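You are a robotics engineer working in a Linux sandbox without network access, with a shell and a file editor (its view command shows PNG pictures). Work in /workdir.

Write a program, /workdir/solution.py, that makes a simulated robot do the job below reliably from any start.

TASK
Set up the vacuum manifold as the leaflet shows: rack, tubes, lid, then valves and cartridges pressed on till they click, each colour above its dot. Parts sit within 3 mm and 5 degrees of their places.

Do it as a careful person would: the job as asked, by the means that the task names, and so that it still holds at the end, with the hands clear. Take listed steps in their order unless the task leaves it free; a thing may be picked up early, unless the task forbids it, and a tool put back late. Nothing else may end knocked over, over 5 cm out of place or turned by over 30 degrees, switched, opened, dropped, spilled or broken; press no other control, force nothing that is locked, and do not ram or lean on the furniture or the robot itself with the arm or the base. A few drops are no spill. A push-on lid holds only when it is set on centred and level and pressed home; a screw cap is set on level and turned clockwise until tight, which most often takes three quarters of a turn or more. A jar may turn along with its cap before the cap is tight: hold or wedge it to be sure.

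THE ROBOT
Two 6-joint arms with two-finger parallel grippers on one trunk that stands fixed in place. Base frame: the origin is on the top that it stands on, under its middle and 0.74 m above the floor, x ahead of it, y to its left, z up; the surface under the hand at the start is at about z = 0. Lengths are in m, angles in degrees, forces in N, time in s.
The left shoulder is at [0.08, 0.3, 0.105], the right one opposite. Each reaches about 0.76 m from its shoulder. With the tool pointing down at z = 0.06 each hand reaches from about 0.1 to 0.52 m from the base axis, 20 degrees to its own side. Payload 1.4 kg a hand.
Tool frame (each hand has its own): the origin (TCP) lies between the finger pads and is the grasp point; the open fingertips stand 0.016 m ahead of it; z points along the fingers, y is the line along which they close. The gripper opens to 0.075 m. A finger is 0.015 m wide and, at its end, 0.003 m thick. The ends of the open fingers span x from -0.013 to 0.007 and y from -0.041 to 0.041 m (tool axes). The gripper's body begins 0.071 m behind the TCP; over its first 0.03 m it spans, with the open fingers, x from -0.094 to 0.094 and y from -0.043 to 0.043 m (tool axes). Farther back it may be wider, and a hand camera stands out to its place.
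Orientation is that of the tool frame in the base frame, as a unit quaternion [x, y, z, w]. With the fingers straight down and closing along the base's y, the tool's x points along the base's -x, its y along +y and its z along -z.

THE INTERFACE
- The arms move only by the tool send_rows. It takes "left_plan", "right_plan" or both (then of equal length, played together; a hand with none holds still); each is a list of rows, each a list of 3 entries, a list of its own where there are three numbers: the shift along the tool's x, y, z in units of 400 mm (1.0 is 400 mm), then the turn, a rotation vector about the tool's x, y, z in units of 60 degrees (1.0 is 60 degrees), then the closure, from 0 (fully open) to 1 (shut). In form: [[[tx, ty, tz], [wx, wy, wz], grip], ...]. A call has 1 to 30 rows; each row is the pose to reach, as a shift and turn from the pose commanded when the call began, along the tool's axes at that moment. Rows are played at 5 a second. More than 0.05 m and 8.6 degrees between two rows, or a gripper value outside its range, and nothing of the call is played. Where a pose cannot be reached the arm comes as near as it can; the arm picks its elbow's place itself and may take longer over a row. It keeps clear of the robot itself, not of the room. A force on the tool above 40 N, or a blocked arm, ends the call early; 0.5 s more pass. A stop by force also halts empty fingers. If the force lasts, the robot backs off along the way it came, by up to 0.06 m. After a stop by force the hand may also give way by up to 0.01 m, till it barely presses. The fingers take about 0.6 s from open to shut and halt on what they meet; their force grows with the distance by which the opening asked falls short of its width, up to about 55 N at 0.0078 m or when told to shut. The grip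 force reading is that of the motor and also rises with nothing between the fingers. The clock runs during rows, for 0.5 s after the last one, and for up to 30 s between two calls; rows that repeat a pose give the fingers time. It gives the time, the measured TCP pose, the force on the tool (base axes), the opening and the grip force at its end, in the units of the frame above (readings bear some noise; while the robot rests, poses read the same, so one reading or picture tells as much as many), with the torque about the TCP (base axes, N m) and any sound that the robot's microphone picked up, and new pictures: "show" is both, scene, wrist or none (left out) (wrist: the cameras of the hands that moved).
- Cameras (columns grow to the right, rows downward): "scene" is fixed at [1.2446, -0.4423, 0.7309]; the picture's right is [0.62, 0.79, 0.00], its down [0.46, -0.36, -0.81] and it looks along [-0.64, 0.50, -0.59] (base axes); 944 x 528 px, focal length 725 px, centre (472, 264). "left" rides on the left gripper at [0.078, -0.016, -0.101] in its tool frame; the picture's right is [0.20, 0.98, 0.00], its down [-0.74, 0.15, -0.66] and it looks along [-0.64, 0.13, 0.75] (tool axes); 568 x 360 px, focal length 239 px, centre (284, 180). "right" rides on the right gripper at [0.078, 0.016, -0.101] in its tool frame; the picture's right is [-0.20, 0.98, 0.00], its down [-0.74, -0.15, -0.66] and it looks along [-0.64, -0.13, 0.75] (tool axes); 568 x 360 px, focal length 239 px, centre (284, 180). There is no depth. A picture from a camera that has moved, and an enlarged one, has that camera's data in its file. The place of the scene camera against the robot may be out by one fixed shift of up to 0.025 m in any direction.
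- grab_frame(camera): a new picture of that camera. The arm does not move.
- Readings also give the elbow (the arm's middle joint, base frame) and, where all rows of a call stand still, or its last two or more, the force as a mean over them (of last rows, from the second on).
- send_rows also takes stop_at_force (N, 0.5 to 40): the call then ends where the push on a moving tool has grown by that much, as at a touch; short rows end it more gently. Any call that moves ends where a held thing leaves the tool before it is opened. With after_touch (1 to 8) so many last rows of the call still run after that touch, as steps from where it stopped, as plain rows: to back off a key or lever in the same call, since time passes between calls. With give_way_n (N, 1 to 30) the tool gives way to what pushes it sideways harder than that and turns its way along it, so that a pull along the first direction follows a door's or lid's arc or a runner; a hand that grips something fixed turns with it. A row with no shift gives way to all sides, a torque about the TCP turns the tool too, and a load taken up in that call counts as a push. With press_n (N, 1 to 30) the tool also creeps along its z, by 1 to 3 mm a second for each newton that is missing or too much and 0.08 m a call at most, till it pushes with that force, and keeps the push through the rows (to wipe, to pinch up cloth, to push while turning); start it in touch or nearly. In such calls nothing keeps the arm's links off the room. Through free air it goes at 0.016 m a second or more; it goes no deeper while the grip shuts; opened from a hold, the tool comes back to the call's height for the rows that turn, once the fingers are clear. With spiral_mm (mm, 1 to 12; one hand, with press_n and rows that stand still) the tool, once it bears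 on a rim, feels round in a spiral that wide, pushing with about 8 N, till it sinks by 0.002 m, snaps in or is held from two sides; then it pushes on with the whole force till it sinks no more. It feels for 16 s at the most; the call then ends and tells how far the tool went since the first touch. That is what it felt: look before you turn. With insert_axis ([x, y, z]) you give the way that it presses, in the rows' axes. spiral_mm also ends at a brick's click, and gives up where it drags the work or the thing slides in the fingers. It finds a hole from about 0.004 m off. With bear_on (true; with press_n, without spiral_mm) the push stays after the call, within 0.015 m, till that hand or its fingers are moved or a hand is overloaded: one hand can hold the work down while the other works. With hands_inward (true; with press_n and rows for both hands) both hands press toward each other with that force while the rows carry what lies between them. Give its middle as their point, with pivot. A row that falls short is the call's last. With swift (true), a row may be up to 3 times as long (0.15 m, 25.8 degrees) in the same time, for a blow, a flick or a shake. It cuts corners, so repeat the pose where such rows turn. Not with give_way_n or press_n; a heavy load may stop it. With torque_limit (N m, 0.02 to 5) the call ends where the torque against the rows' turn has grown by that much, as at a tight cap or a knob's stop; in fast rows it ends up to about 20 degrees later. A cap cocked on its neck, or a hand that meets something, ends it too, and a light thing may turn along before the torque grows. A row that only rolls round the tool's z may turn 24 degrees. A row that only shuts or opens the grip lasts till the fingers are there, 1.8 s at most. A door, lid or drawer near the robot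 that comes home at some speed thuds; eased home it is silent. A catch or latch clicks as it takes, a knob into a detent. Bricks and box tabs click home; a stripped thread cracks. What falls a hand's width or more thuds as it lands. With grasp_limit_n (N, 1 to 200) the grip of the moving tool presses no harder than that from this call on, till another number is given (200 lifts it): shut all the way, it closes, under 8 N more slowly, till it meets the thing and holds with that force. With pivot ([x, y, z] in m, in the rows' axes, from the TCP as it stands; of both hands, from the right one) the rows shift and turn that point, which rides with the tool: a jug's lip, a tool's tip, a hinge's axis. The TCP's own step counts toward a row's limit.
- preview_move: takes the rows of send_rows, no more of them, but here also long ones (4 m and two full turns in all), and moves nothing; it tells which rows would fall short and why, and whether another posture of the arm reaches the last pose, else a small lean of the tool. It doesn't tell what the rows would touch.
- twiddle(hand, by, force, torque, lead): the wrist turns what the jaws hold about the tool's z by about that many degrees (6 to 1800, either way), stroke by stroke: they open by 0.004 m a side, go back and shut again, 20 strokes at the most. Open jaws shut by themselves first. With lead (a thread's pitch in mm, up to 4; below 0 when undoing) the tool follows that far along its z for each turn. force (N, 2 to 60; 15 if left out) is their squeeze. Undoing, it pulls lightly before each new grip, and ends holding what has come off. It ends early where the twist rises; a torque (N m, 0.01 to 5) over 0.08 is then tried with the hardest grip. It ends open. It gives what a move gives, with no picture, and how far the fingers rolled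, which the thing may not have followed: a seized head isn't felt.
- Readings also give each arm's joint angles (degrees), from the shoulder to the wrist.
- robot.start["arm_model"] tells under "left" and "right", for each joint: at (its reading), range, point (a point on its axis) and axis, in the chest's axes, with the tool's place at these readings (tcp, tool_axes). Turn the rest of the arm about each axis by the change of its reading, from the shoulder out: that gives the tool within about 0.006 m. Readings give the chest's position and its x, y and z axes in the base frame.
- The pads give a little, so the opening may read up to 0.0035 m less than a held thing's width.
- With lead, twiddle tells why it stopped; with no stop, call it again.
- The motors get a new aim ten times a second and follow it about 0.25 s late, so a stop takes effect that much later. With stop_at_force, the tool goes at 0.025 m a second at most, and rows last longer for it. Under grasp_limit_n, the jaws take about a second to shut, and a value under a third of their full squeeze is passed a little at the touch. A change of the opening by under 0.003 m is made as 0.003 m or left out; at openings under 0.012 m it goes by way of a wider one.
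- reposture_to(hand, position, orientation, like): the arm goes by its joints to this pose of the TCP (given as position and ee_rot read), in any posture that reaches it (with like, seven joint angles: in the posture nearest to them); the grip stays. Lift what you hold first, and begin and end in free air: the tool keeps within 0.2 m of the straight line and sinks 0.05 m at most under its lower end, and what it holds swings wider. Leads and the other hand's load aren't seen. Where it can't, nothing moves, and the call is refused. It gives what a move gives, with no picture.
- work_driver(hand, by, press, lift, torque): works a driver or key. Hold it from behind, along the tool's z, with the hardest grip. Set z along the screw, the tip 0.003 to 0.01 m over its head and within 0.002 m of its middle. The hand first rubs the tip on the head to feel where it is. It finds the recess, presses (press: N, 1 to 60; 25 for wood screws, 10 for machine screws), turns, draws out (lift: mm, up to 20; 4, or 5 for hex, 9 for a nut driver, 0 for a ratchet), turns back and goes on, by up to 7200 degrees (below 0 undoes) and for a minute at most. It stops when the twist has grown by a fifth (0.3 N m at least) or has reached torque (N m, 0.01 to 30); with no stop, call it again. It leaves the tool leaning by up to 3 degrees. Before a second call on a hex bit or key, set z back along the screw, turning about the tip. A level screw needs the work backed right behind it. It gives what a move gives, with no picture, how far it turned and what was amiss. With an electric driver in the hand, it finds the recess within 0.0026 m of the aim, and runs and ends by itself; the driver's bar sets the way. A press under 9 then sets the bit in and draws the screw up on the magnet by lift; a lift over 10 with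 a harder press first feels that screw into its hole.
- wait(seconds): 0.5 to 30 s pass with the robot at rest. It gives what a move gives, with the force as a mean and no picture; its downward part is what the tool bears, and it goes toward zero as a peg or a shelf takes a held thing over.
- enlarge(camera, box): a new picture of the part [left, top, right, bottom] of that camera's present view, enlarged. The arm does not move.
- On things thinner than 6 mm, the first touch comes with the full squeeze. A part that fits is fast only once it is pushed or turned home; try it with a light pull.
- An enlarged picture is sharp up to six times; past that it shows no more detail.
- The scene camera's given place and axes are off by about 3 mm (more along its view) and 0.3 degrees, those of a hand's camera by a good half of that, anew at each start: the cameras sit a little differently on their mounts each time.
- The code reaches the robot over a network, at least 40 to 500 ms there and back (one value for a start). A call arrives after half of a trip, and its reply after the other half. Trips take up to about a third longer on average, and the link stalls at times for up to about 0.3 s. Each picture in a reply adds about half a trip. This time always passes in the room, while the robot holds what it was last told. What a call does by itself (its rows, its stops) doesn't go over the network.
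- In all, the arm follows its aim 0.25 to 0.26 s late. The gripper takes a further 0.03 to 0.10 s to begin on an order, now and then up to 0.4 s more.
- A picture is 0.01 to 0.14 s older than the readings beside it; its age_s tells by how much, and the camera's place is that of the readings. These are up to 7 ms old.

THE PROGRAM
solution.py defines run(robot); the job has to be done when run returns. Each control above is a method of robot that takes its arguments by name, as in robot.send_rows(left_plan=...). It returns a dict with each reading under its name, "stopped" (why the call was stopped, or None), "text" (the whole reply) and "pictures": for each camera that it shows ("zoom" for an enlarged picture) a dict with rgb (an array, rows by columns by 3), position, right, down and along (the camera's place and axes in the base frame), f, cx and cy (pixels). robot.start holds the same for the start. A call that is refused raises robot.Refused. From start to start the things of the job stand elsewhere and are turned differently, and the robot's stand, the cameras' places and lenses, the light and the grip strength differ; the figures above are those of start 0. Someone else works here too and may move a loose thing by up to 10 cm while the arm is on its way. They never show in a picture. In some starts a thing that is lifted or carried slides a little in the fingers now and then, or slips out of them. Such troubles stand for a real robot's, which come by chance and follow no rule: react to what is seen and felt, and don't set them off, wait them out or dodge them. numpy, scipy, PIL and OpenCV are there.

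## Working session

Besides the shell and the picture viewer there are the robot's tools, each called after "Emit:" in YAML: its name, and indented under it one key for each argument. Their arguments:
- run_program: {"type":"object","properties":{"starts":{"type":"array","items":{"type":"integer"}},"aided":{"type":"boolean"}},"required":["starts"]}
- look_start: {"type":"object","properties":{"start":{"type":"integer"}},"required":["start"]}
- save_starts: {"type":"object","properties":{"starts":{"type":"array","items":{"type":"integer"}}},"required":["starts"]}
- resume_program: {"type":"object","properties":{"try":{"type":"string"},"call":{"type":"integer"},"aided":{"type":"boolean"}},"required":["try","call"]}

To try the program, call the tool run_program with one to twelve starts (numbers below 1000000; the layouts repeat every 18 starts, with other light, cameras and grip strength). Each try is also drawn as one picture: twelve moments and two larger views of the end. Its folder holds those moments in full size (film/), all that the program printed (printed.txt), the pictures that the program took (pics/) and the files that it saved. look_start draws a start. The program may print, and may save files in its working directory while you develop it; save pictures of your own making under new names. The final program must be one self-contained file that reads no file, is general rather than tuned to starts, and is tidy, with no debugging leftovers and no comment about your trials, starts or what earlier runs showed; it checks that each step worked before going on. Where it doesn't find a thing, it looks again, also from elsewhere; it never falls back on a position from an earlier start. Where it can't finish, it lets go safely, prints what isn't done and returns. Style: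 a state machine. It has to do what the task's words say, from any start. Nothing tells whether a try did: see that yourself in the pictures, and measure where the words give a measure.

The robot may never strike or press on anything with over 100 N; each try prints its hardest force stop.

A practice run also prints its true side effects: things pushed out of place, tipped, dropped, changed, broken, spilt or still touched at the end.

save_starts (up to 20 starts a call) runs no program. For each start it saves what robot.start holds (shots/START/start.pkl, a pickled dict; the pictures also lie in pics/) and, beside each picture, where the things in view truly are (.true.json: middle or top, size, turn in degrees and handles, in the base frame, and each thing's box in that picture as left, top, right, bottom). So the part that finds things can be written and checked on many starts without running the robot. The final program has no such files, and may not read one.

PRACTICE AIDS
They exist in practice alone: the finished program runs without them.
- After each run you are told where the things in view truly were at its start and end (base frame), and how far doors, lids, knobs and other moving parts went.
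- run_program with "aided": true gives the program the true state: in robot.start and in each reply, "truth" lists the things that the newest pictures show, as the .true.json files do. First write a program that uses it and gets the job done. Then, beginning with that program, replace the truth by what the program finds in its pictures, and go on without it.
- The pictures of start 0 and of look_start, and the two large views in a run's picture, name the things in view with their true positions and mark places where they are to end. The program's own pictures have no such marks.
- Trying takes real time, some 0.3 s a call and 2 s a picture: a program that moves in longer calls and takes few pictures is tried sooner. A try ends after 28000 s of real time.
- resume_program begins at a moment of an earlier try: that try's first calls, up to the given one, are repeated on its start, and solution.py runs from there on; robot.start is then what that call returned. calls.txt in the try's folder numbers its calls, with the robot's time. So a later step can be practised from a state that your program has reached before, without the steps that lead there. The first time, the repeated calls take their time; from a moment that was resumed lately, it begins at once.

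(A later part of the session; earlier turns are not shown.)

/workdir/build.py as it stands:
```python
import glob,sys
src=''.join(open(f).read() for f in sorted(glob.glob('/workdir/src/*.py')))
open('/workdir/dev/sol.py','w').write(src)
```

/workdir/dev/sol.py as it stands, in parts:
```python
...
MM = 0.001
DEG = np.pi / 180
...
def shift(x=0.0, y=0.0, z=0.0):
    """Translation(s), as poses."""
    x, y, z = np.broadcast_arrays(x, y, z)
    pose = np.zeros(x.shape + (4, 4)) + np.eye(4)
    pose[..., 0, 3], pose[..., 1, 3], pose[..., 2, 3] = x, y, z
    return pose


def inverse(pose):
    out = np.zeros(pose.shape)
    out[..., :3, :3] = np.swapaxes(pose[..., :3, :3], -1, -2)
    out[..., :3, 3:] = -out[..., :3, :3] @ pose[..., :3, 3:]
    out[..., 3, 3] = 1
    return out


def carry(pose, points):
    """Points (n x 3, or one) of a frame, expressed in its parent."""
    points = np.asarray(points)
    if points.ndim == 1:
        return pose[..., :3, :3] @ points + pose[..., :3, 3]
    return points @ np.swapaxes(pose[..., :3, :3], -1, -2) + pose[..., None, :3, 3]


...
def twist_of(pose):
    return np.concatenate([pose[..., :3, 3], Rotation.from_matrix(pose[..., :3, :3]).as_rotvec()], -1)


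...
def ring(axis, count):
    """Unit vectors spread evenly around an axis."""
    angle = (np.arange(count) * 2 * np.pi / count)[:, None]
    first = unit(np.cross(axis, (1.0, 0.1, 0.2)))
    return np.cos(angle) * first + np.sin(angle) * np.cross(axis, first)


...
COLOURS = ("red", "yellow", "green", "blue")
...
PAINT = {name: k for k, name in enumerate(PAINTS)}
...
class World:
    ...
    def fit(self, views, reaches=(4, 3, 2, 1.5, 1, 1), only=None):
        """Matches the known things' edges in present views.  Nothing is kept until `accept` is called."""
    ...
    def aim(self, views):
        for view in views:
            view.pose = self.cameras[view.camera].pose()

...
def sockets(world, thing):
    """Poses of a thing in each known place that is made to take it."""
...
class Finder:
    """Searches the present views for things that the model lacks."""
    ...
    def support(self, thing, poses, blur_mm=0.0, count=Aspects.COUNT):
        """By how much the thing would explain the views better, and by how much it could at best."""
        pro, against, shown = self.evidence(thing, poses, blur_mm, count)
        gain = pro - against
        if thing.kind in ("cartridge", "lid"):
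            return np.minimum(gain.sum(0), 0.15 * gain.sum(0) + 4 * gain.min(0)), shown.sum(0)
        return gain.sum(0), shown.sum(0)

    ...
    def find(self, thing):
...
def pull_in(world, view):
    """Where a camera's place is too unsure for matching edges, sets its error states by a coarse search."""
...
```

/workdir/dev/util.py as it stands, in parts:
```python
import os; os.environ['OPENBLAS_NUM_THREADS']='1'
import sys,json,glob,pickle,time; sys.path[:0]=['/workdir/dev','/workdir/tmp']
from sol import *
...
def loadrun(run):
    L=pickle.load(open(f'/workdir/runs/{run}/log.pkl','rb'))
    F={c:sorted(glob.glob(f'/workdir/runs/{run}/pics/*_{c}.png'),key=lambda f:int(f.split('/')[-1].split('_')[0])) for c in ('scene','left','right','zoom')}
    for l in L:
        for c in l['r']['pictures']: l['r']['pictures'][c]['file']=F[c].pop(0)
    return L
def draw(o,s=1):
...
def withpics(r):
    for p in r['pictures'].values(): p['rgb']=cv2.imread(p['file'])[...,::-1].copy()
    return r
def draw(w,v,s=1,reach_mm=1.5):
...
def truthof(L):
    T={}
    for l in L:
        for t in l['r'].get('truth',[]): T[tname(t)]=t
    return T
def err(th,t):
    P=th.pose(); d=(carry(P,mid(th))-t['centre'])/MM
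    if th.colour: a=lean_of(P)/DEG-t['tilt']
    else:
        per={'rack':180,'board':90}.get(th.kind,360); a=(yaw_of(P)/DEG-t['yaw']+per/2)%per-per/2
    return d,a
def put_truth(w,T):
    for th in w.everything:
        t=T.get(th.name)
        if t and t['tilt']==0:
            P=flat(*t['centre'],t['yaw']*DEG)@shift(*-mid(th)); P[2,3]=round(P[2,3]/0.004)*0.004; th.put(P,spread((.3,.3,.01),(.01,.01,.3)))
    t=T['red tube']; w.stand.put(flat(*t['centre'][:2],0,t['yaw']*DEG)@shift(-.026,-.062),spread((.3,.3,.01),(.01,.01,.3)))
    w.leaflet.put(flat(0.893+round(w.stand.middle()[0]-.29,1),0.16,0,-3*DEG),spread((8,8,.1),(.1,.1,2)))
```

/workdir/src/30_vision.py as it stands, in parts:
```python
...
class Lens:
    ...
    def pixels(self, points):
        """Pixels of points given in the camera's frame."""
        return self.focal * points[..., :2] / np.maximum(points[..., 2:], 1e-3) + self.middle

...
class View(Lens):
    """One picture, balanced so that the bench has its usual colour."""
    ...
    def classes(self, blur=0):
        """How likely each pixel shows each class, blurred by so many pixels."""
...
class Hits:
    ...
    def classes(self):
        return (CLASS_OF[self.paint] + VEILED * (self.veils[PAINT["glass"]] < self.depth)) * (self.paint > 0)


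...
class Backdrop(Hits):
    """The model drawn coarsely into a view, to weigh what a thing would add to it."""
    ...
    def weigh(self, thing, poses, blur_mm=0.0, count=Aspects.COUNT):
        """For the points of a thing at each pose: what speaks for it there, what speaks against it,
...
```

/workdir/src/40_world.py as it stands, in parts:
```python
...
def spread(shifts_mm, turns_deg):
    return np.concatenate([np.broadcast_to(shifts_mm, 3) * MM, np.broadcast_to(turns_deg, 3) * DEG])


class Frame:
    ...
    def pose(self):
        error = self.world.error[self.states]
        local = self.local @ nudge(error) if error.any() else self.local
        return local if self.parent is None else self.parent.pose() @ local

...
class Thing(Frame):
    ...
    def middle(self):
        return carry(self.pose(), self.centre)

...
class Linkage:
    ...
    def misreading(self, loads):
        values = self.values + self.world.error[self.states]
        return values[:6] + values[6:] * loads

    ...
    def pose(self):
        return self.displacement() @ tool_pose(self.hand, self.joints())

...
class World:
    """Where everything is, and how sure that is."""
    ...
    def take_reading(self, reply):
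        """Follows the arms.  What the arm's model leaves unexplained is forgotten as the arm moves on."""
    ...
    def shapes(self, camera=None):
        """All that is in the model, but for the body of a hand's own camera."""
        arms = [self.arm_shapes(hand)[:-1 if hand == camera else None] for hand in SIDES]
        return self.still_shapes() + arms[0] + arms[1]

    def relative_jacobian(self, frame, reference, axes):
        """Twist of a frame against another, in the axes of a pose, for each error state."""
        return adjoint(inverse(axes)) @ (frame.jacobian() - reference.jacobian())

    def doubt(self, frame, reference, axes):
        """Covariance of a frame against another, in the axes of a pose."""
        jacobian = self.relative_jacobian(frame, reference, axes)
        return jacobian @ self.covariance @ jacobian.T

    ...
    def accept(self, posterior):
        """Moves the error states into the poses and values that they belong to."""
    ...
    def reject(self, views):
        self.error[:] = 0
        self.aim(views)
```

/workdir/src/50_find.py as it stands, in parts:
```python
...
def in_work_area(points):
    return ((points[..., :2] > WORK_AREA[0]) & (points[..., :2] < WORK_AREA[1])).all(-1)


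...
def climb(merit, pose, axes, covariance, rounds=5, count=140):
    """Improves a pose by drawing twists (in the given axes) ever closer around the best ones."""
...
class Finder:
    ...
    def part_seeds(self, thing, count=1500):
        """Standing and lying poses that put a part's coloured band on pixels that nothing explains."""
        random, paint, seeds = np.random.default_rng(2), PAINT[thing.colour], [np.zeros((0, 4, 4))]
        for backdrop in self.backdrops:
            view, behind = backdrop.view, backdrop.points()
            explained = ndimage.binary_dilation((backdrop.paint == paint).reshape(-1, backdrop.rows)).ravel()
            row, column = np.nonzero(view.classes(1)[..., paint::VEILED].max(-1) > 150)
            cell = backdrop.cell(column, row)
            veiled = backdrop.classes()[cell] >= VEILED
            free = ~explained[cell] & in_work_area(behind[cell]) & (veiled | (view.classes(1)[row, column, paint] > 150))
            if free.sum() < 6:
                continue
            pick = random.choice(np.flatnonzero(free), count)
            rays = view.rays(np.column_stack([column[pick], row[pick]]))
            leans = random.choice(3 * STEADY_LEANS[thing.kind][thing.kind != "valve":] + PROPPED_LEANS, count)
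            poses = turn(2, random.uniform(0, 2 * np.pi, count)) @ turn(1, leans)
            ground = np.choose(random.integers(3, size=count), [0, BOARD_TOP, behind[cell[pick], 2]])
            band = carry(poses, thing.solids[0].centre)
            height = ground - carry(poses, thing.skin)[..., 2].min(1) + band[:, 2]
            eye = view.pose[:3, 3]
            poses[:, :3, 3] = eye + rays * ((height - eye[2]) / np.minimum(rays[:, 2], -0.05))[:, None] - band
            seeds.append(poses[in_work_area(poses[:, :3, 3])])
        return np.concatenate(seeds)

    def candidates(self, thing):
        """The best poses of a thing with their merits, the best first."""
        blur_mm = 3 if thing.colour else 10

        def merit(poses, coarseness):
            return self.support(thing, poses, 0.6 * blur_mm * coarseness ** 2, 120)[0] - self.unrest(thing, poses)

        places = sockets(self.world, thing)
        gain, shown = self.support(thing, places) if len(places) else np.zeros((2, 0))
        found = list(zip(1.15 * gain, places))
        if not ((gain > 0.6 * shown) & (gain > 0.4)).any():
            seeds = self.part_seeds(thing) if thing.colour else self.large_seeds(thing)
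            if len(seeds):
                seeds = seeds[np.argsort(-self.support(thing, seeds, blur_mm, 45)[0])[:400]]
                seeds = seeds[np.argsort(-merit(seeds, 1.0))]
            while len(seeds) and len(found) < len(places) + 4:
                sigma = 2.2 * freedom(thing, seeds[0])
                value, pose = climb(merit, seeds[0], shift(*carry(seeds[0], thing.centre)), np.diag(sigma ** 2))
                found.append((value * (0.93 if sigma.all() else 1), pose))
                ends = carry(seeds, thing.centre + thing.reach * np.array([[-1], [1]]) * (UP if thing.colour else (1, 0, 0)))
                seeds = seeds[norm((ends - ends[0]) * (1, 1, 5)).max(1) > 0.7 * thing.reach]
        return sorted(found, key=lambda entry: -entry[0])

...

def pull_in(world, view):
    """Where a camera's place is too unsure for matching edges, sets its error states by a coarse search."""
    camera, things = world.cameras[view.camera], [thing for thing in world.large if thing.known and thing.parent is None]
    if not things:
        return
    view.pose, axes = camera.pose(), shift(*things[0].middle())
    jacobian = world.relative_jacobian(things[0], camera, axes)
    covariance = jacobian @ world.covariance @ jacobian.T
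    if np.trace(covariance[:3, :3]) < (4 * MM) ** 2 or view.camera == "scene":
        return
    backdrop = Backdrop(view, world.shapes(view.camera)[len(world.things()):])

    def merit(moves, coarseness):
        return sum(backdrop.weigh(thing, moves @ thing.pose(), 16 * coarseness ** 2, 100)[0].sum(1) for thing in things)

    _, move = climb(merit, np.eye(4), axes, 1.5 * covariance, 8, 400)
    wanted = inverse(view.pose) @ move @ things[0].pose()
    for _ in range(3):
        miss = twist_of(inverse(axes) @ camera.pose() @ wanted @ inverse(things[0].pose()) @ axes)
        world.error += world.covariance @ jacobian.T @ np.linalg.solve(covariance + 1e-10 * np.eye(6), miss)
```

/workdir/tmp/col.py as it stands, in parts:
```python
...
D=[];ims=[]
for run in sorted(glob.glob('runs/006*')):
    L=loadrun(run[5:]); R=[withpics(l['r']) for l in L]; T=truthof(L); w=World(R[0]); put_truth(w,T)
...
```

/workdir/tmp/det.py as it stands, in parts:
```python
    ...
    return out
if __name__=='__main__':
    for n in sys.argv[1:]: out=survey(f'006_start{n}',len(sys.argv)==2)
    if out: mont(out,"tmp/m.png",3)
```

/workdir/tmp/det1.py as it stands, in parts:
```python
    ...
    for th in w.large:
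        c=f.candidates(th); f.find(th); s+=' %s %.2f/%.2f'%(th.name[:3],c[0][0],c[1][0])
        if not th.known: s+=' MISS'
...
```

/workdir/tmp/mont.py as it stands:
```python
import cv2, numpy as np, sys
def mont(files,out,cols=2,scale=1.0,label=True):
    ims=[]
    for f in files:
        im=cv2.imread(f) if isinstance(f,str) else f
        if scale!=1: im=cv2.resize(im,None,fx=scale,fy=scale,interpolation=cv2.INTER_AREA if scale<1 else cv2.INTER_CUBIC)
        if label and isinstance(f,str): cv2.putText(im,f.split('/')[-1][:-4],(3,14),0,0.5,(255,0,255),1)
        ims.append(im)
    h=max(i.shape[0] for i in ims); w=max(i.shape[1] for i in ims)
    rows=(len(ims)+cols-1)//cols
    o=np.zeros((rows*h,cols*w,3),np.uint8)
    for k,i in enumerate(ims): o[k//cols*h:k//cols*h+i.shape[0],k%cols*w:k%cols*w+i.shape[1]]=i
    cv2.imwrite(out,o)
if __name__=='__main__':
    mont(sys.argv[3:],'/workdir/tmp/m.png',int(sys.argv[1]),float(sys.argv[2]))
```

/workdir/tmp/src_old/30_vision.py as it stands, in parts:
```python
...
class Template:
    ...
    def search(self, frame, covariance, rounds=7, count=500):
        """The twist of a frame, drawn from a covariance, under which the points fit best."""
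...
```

View /workdir/tmp/m.png

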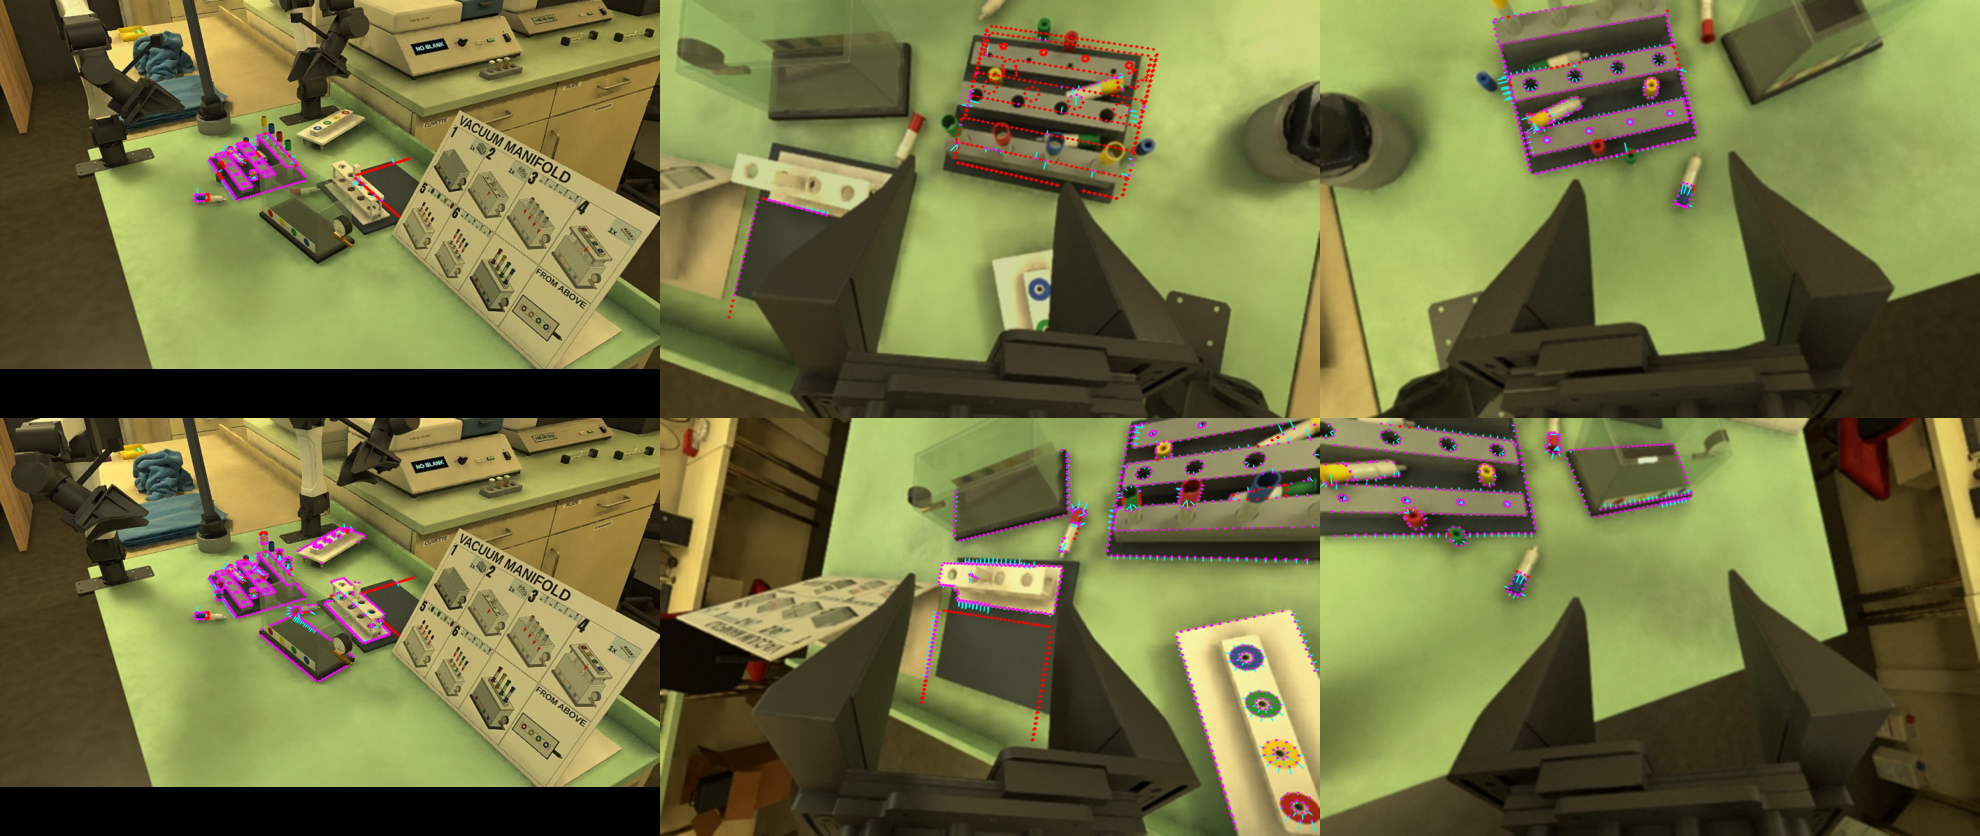

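```bash
cd /workdir && python3 - <<'E'
s=open('src/50_find.py').read()
s=s.replace('''        return sum(backdrop.weigh(thing, moves @ thing.pose(), 16 * coarseness ** 2, 100)[0].sum(1) for thing in things)
''','''        weighed = [backdrop.weigh(thing, moves @ thing.pose(), 14 * coarseness ** 2, 120) for thing in things]
        return sum((pro - against).sum(1) for pro, against, _, _ in weighed)
''')
open('src/50_find.py','w').write(s)
E
python3 build.py; python3 tmp/det.py 18 20 22 23 25 26 & python3 tmp/det.py 27 28 29 30 32 35; wait
```

```text
006_start27 [ 1.37 11.17  0.86  0.66] [2007. 2330.] ['board'][] [ 3. -2. -0.] [769. 181.] 17 []
006_start18 [ 1.17 12.58  0.87  1.31] [1695. 1922.] ['board', 'yellow tube', 'blue tube', 'red cartridge']['red cartridge'] [ 2. -0.  0.] [902. 193.] -5 ['red tube [-235.   -2.  -50.] 90', 'yellow tube [-3.  2.  0.] 0', 'green valve [2. 7. 1.] -37']
006_start20 [ 0.96 11.34  0.9   0.35] [1980. 2269.] ['blue cartridge']['blue cartridge'] [ 8. -1. -0.] [915. 113.] -3 ['blue tube [-96. -41. -40.] 106', 'red valve [ 8.  1. -2.] -90', 'blue valve [-353. -315.   75.] 0']
006_start28 [ 1.04 12.22  0.85  2.86] [1770. 2191.] ['green tube', 'red cartridge', 'yellow cartridge', 'green cartridge', 'blue cartridge', 'yellow valve', 'green valve']['red cartridge', 'blue cartridge'] [ 5.  0. -0.] [895. 113.] 2 ['rack [-1. -1. -2.] -1', 'red tube [-179. -260.  -40.] 104', 'yellow tube [ 235. -127.  -39.] 111', 'blue tube [178.  -2. -50.] 90', 'yellow valve [-278.  168.   -1.] -8']
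006_start22 [ 1.15 12.39  0.93  0.37] [1944. 2269.] ['blue cartridge']['blue cartridge'] [6. 2. 0.] [878. 192.] 2 ['blue tube [  85. -257.  -50.] 90', 'red cartridge [ 7.  5. -1.] 0']
006_start29 [ 1.15 13.4   0.71  3.14] [1573. 1872.] ['lid', 'red tube', 'yellow tube', 'green tube', 'red cartridge', 'yellow cartridge', 'green cartridge', 'green valve'][] [ 6. -3. -0.] [907. 191.] -2 ['blue tube [-231. -150.   38.] 110']
006_start23 [ 1.09 12.12  0.46  6.21] [ 911. 1059.] ['lid', 'rack', 'board', 'red tube', 'yellow tube', 'green tube', 'blue tube', 'yellow cartridge', 'green cartridge', 'blue cartridge', 'red valve', 'green valve', 'blue valve']['board'] [16. -2.  0.] [731. 156.] 7 ['rack [ 2. -2.  1.] -0', 'blue valve [-166. -168.   71.] 71']
006_start30 [ 1.11 13.92  0.63  6.33] [ 821. 1501.] ['rack', 'board', 'red tube', 'yellow tube', 'red cartridge', 'green cartridge', 'green valve', 'blue valve']['board', 'green cartridge'] [ -3. -10.   0.] [695. 142.] -4 ['lid [-16.  17.  -2.] 3', 'rack [-10.  -4.  -8.] 0', 'red tube [280. -11. -39.] 104', 'yellow tube [-72.  18. -42.] 90', 'green tube [-107. -175.  -37.] 110', 'blue tube [-251. -122.   25.] 90', 'red cartridge [-337.  -47.   -0.] 0', 'blue cartridge [274. 204.   5.] -15', 'green valve [-23. 155.  10.] -39', 'blue valve [189.  77.  -7.] 90']
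006_start25 [ 1.14 11.26  0.69  1.42] [1225. 1435.] ['lid', 'yellow tube', 'green cartridge'][] [15. -2. -0.] [742. 146.] 1 ['yellow tube [ 9.  1. -0.] 0']
006_start32 [ 1.25 11.92  1.14  1.33] [1418. 1690.] ['rack', 'board', 'green tube']['rack', 'board'] [-2.  1. -0.] [677. 133.] -2 ['red valve [-2.  1. -0.] -6', 'blue valve [-290. -260.   68.] 90']
006_start26 [ 1.07 12.13  0.63  4.11] [ 995. 1324.] ['lid', 'rack', 'red tube', 'yellow tube', 'green tube', 'blue tube', 'red cartridge', 'yellow cartridge', 'green cartridge', 'blue cartridge']['green cartridge'] [-0.  1. -0.] [876. 182.] 3 ['lid [2. 4. 0.] -0', 'board [ 5. 87.  0.] 0', 'blue valve [-412. -284.   71.] 62']
006_start35 [ 1.12 10.43  0.95  1.14] [1959. 2294.] ['green cartridge', 'blue cartridge']['blue cartridge'] [-0.  1.  0.] [851. 166.] -12 ['blue tube [-100. -187.  -50.] 90', 'red cartridge [-2. -2. -0.] 0', 'yellow valve [-1.  2. -1.] -7', 'blue valve [-1.  4. -4.] 19']
```

```bash
cd /workdir && cat > tmp/det2.py <<'E'
import sys; sys.path.insert(0,'/workdir/dev')
from util import *
ims=[]
for run in sorted(glob.glob('runs/006*')):
    L=loadrun(run[5:]); R=[withpics(l['r']) for l in L]; T=truthof(L); w=World(R[0])
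    V=lambda r,c,k=None: View(c,r['pictures'][k or c],w.balances[c])
    w.take_reading(R[3]); views=[V(R[3],c) for c in ('scene','left','right')]; w.aim(views)
    Finder(w,views[:1]).find(w.stand); s=run[-2:]+' %s %.1f'%err(w.stand,T['stand'])
    for v in views[1:]: pull_in(w,v)
    p,t=w.fit(views,(6,4,3,2,1.5,1)); w.accept(p)
    for v in views: s+=' %s'%w.fit([v],(1,))[1][w.stand]; w.reject(views)
    f=Finder(w,views)
    for c in COLOURS:
        th=w.parts['tube',c]; g,sh=f.support(th,sockets(w,th)); s+=' %.2f/%.2f'%(g.max(),sh[g.argmax()])
    print(s,*[(a.misreading(a.loads)/DEG).round(1) for a in w.arms.values()])
    if run[-2:] in('28','23','35'): ims+=[draw(w,v,660/v.size[0]) for v in views]
mont(ims,'tmp/m.png',3)
E
python3 tmp/det2.py
```

```text
18 [10.3  -6.16 -0.  ] 0.2 [300. 356.] [279. 471.] [382. 422.] 1.17/2.02 1.41/2.42 1.30/1.99 0.95/2.17 [-0.6 -0.  -0.4 -0.5 -2.5  1.3] [ 0.1  0.   0.1 -1.2  0.  -0.3]
20 [ -0.87 -11.64  -0.  ] 0.1 [276. 335.] [380. 461.] [383. 414.] 1.44/2.13 1.98/2.54 1.41/1.98 1.34/2.32 [ 0.5  0.3  0.1 -0.8 -0.3 -2.2] [-0.8 -0.7  0.2 -2.3 -0.4  0.4]
22 [ 4.99 10.97 -0.  ] 0.1 [303. 346.] [398. 458.] [376. 412.] 1.41/2.02 1.58/2.31 1.49/2.00 0.98/2.07 [-0.2 -0.4 -0.1 -1.4 -0.4  1.1] [ 0.2  0.1  0.  -0.9  0.2  0.4]
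23 [-1.16 -8.97 -0.  ] -0.3 [287. 342.] [257. 462.] [347. 401.] 0.21/2.01 0.65/2.34 0.45/1.99 0.25/2.09 [-0.8 -0.7 -0.2 -0.8 -2.   2.3] [-0.7 -0.2 -0.1 -1.4  0.3  2.3]
25 [15.66 -7.62 -0.  ] -0.1 [278. 330.] [256. 430.] [359. 399.] 1.10/2.12 1.60/2.35 0.80/2.07 1.26/2.31 [ 0.3  0.4  0.  -3.   0.2 -1.2] [-0.3 -0.8  0.1 -3.8  0.6 -1.3]
26 [17.66  1.17 -0.  ] 0.0 [261. 325.] [ 33. 467.] [355. 404.] 0.47/2.02 1.34/2.40 0.45/1.99 0.53/2.04 [ 0.7 -0.6 -0.6 -0.5 -2.8  1. ] [-0.3  1.6  0.7  1.9 -1.4  1.1]
27 [-2.9  -9.65 -0.  ] 0.1 [418. 467.] [393. 465.] [369. 400.] 1.48/2.02 1.71/2.08 1.56/2.00 1.28/2.01 [ 0.1  0.2  0.1  0.2  0.5 -1. ] [ 0.2 -0.2  0.3 -0.9  0.4 -2.2]
28 [14.6 -0.   0. ] 0.2 [269. 355.] [252. 464.] [361. 400.] 0.28/2.00 0.34/1.97 0.76/1.98 0.20/1.97 [-0.3 -0.1 -0.1  1.6 -1.7 -1.4] [ 0.2  0.4 -0.  -0.9  2.1  0.3]
29 [ -6.21 -14.5   -0.  ] 0.4 [325. 361.] [244. 458.] [365. 400.] 0.30/2.01 0.43/2.11 0.43/1.99 0.30/2.01 [-0.4 -0.7  0.2  0.   0.1  0.7] [-0.4  0.6  0.3  0.1  1.8  1.5]
30 [-10.88   3.82  -0.  ] 0.0 [278. 344.] [ 41. 481.] [356. 398.] 0.51/2.01 0.19/2.08 0.54/1.99 0.32/2.00 [ 1.1 -0.9 -0.5  2.1 -0.2 -2. ] [-0.6  0.2 -0.1  0.7  2.   1.1]
32 [-8.33 12.53 -0.  ] -0.7 [293. 349.] [396. 461.] [345. 410.] 1.39/2.01 1.81/2.34 1.20/2.01 1.21/1.99 [ 0.   0.2 -0.1  1.3 -0.6 -1. ] [-0.1 -0.3  0.3 -0.1  0.6  0.9]
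35 [ 6.38 -4.12 -0.  ] 0.1 [348. 431.] [400. 477.] [379. 424.] 1.41/2.07 1.83/2.38 1.44/2.01 1.21/2.17 [-0.8  0.6  0.3  0.4 -0.6  2.9] [ 0.1 -0.   0.3 -1.  -1.1 -2. ]
```

View /workdir/tmp/m.png

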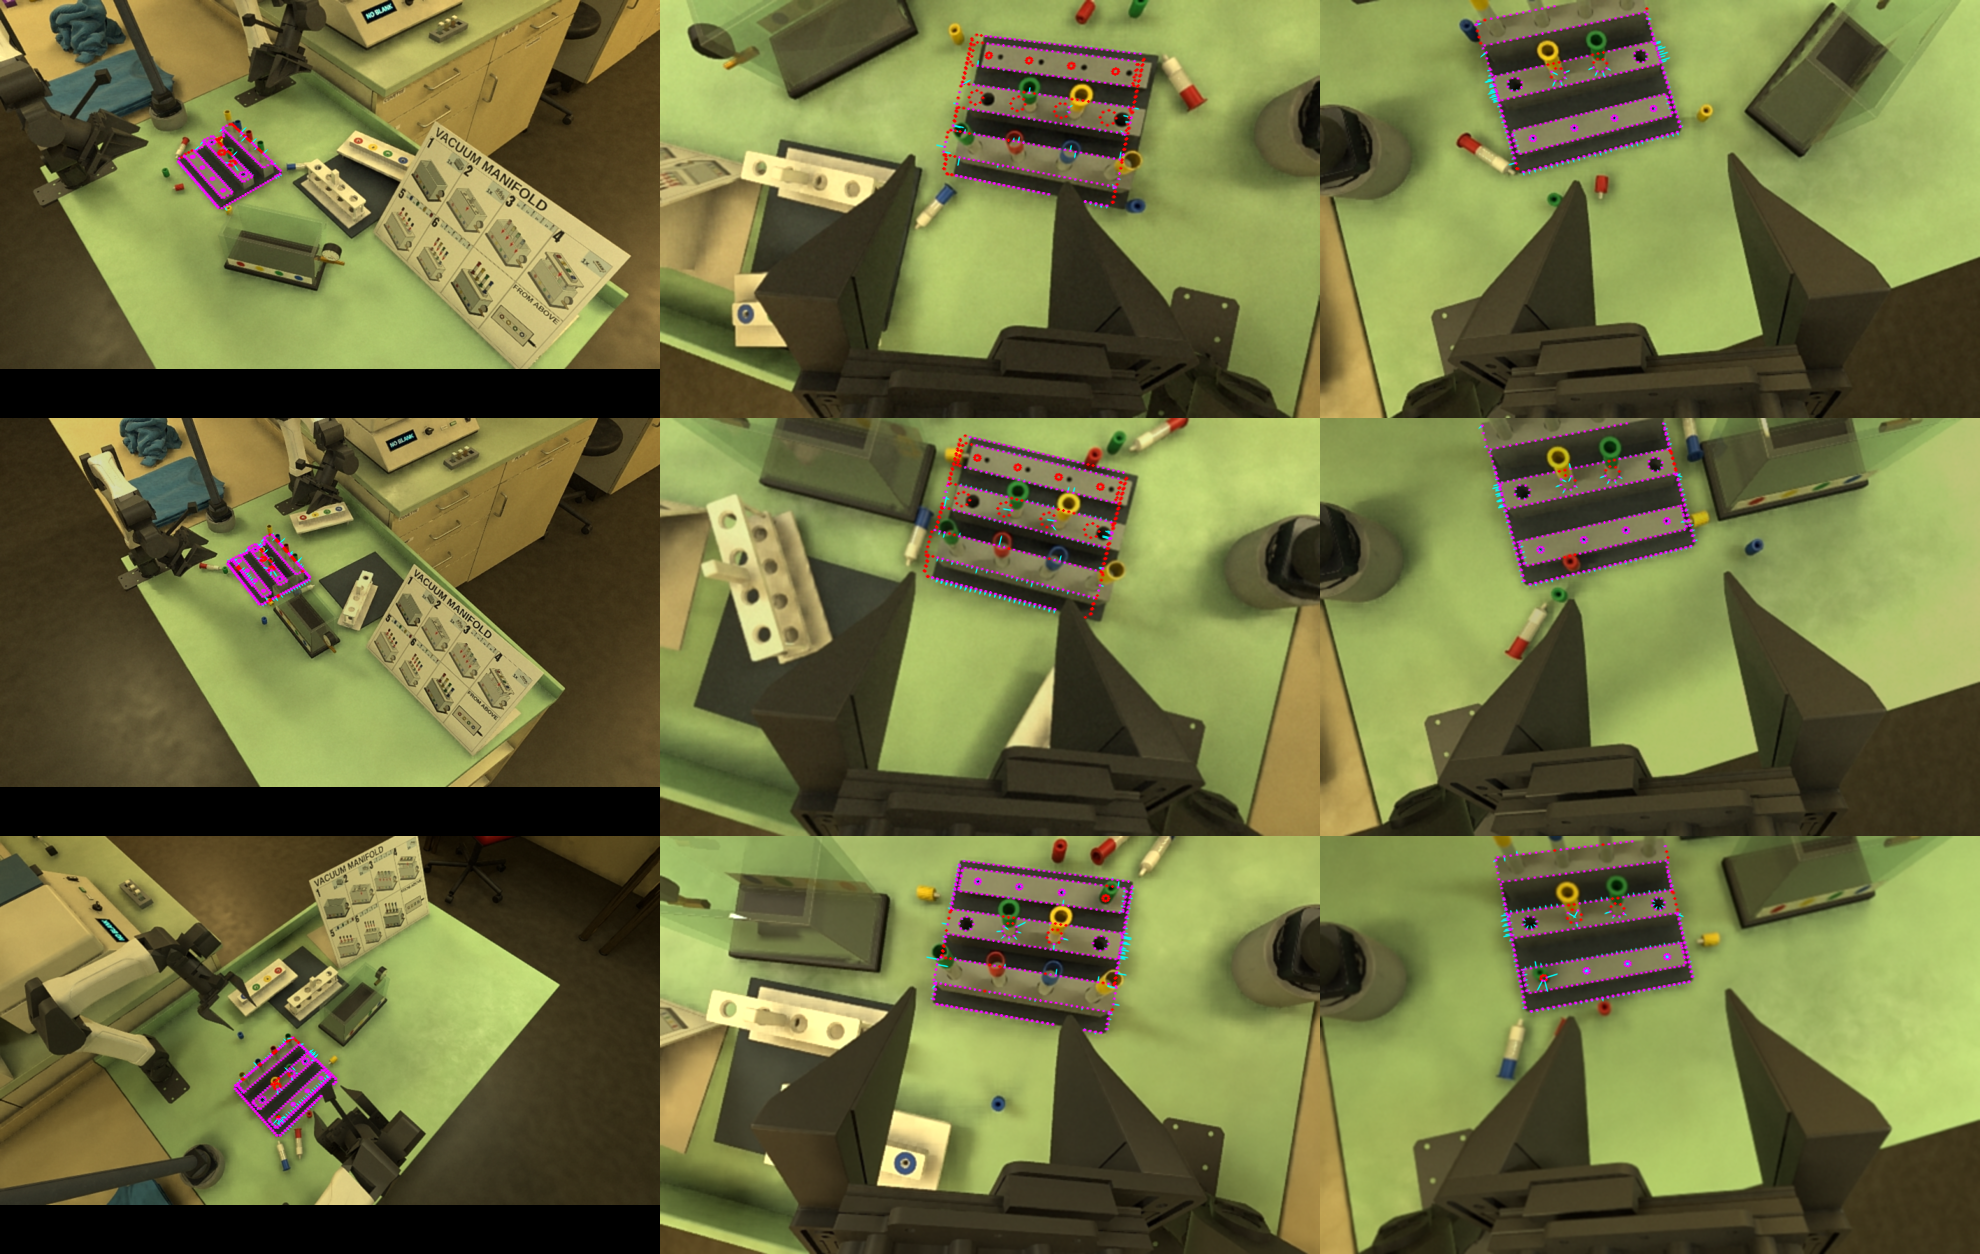

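```bash
cd /workdir && cat > tmp/det3.py <<'E'
import sys; sys.path.insert(0,'/workdir/dev')
from util import *
L=loadrun('006_start23'); R=[withpics(l['r']) for l in L]; T=truthof(L); w=World(R[0])
V=lambda r,c,k=None: View(c,r['pictures'][k or c],w.balances[c])
w.take_reading(R[3]); views=[V(R[3],c) for c in ('scene','left','right')]; w.aim(views)
Finder(w,views[:1]).find(w.stand)
for v in views[1:]:
    pull_in(w,v); w.aim(views)
    for u in views:
        b=Backdrop(u,w.shapes(u.camera)[1:]); P=shift(np.arange(-20,21,4)*MM)@w.stand.pose()
        pro,ag,_,_=b.weigh(w.stand,P); print(v.camera,u.camera,(pro-ag).sum(1))
E
python3 tmp/det3.py
```

```text
left scene [0.4  0.47 0.56 0.6  0.62 0.64 0.62 0.58 0.53 0.47 0.45]
left left [0.36 0.39 0.43 0.49 0.58 0.61 0.58 0.53 0.45 0.43 0.43]
left right [0.36 0.44 0.46 0.54 0.55 0.58 0.47 0.37 0.33 0.3  0.31]
right scene [0.4  0.47 0.55 0.6  0.62 0.64 0.62 0.58 0.53 0.47 0.46]
right left [0.51 0.53 0.52 0.47 0.38 0.39 0.36 0.32 0.25 0.24 0.23]
right right [0.45 0.49 0.53 0.63 0.66 0.69 0.66 0.59 0.51 0.44 0.46]
```

```bash
cd /workdir && python3 - <<'E'
s=open('src/50_find.py').read()
a=s.index('def pull_in')
s=s[:a]+'''def pull_in(world, views):
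    """Where a camera's place is too unsure for matching edges, sets the error states by a coarse search."""
    things = [thing for thing in world.large if thing.known and thing.parent is None and thing is not world.leaflet]
    anchor, wanted = things[0], {}
    axes = shift(*anchor.middle())
    for view in views:
        camera, move = world.cameras[view.camera], np.eye(4)
        covariance = world.doubt(anchor, camera, axes)
        if camera not in wanted and view.camera != "scene" and np.trace(covariance[:3, :3]) > (7 * MM) ** 2:
            backdrop = Backdrop(view, world.shapes(view.camera)[len(world.things()):])

            def merit(moves, coarseness):
                weighed = [backdrop.weigh(thing, moves @ thing.pose(), 14 * coarseness ** 2, 120) for thing in things]
                return sum((pro - against).sum(1) for pro, against, _, _ in weighed)

            value, best = climb(merit, move, axes, 1.5 * covariance, 8, 400)
            move = best if value > 0.25 else move
        wanted.setdefault(camera, inverse(view.pose) @ move @ anchor.pose())
    jacobian = np.vstack([world.relative_jacobian(anchor, camera, axes) for camera in wanted])
    noise = np.diag(np.tile(spread(0.2, 0.1) ** 2, len(wanted)))
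    gain = world.covariance @ jacobian.T @ np.linalg.inv(jacobian @ world.covariance @ jacobian.T + noise)
    for _ in range(3):
        moves = np.array([camera.pose() @ seen @ inverse(anchor.pose()) for camera, seen in wanted.items()])
        world.error += gain @ twist_of(inverse(axes) @ moves @ axes).ravel()
'''
s=s.replace('''            free = ~explained[cell] & in_work_area(behind[cell]) & (veiled | (view.classes(1)[row, column, paint] > 150))
''','''            free = ~explained[cell] & ~np.isin(backdrop.paint[cell], (PAINT["unknown"], PAINT["hand"], PAINT["paper"]))
            free &= veiled | (view.classes(1)[row, column, paint] > 150)
''')
s=s.replace("(gain > 0.6 * shown) & (gain > 0.4)","(gain > 0.42 * shown) & (gain > 0.4)")
open('src/50_find.py','w').write(s)
E
python3 build.py; sed -i 's/for v in views\[1:\]: pull_in(w,v)/pull_in(w,views)/' tmp/det.py; python3 tmp/det.py 18 20 22 23 25 26 & python3 tmp/det.py 27 28 29 30 32 35; wait
```

```text
006_start27 [ 1.16 10.07  0.36  0.72] [1940. 2333.] ['board'][] [ 2. -2. -0.] [770. 170.] 16 ['rack [-13.  -1.   1.] 0', 'blue cartridge [ 1. -8.  7.] -16']
006_start18 [ 1.15 12.38  0.32  0.93] [1747. 2001.] ['board'][] [4. 1. 0.] [910. 190.] -4 ['red cartridge [ 6. -2.  0.] -2', 'green valve [4. 7. 1.] -32']
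006_start28 [ 0.92 10.41  0.28  0.6 ] [1809. 2361.] ['green cartridge'][] [3. 0. 0.] [894. 111.] 3 []
006_start20 [ 0.92 11.33  0.29  0.04] [1678. 2032.] [][] [ 8. -1.  0.] [739. 123.] 0 ['lid [ 5. -2.  2.] 5', 'red valve [ 8. -0.  2.] -26']
006_start29 [1.07 9.74 0.27 1.08] [1522. 1948.] ['lid'][] [ 2. -2.  0.] [901. 192.] -3 ['board [ 1. 82.  0.] 0', 'red valve [ 2. -2.  1.] -19']
006_start22 [ 1.09 11.11  0.31  0.05] [2010. 2301.] [][] [6. 2. 0.] [874. 185.] -2 ['red cartridge [ 7.  6. -0.] 0']
006_start30 [ 1.48 10.83  0.24  1.44] [1519. 1748.] ['rack', 'board']['rack', 'board'] [-5. -1. -0.] [678. 135.] -1 ['green valve [-4. -1. -0.] 6']
006_start23 [1.21 8.72 0.21 2.06] [1147. 1305.] ['lid', 'rack', 'board']['board'] [7. 1. 0.] [729. 161.] 11 []
006_start25 [1.09 9.61 0.25 1.08] [1231. 1443.] ['lid', 'yellow tube'][] [15. -2.  0.] [739. 145.] 2 ['yellow tube [9. 1. 0.] 0']
006_start32 [ 1.76 11.36  0.26  1.47] [1333. 1669.] ['lid', 'board']['lid', 'board'] [-3.  1.  0.] [677. 133.] -2 ['rack [110. 140.   3.] 1']
006_start26 [1.12 9.18 0.2  2.47] [ 851. 1286.] ['lid', 'rack', 'board', 'green cartridge']['rack', 'board', 'green cartridge'] [ 2.  6. -0.] [687. 155.] 9 ['blue cartridge [3. 3. 6.] -16', 'blue valve [ 7.  8. -3.] 29']
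006_start35 [ 0.95 10.46  0.28  0.57] [1976. 2318.] ['green cartridge'][] [-0.  1.  0.] [851. 166.] -12 ['yellow valve [-1.  2. -1.] -8']
```

```bash
cd /workdir && cat > tmp/reg.py <<'E'
import sys; sys.path.insert(0,'/workdir/dev')
from util import *
def reg(n):
    L=loadrun(f'006_start{n}'); R=[withpics(l['r']) for l in L]; T=truthof(L); w=World(R[0]); put_truth(w,T)
    V=lambda r,c,k=None: View(c,r['pictures'][k or c],w.balances[c])
    for k in (5,3):
        w.take_reading(R[k]); views=[V(R[k],c) for c in ('scene','left','right')]+[V(R[k+1],'scene','zoom')]; w.aim(views)
        if k==5:
            v=views[0]; v.camera='x'; w.cameras['x']=w.cameras['scene']; pull_in(w,[v]); v.camera='scene'; w.accept(w.fit(views[:1],(8,6,4,3,2,1))[0]); w.aim(views)
        pull_in(w,views); p,t=w.fit(views,(6,4,3,2,1.5,1)); w.accept(p)
        yield w,views
def wire(im,v,pose,solids,s=1,col=(255,0,255)):
    for so in solids:
        segs=[]
        if isinstance(so,Hull):
            on=np.abs(so.corners@so.planes[:,:3].T+so.planes[:,3])<1e-5
            segs=[(so.corners[i],so.corners[j]) for i in range(len(on)) for j in range(i) if (on[i]&on[j]).sum()>=2]
        else:
            for e in (-1,1): r=so.centre+e*so.half*so.axis+so.radius*ring(so.axis,24); segs+=list(zip(r,np.roll(r,1,0)))
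        for a,b in segs:
            p=carry(inverse(v.pose)@pose,np.array([a,b]))
            if p[:,2].min()>0.02:
                q=np.rint(((v.pixels(p)+.5)*s-.5)*16).astype(int); cv2.line(im,tuple(q[0]),tuple(q[1]),col,1,cv2.LINE_AA,4)
def bgr(v,s=1): return cv2.resize(np.clip(v.rgb,0,255).astype(np.uint8)[...,::-1].copy(),None,fx=s,fy=s,interpolation=cv2.INTER_CUBIC)
if __name__=='__main__':
    ims=[]
    for n in (20,28,27,23):
        w,views=next(reg(n)); w.leaflet.known=False; Finder(w,views[:1]).find(w.leaflet); im=bgr(views[0]); wire(im,views[0],w.leaflet.pose(),w.leaflet.solids); ims.append(im)
        print(n,views[0].pose[:3].ravel().tolist(),views[0].focal,file=open(f'tmp/cam{n}.txt','w')); pickle.dump((views[0].pose,views[0].focal),open(f'tmp/cam{n}.pkl','wb'))
    mont(ims,'tmp/m.png',2)
E
python3 tmp/reg.py
```

```text
(no output)
```

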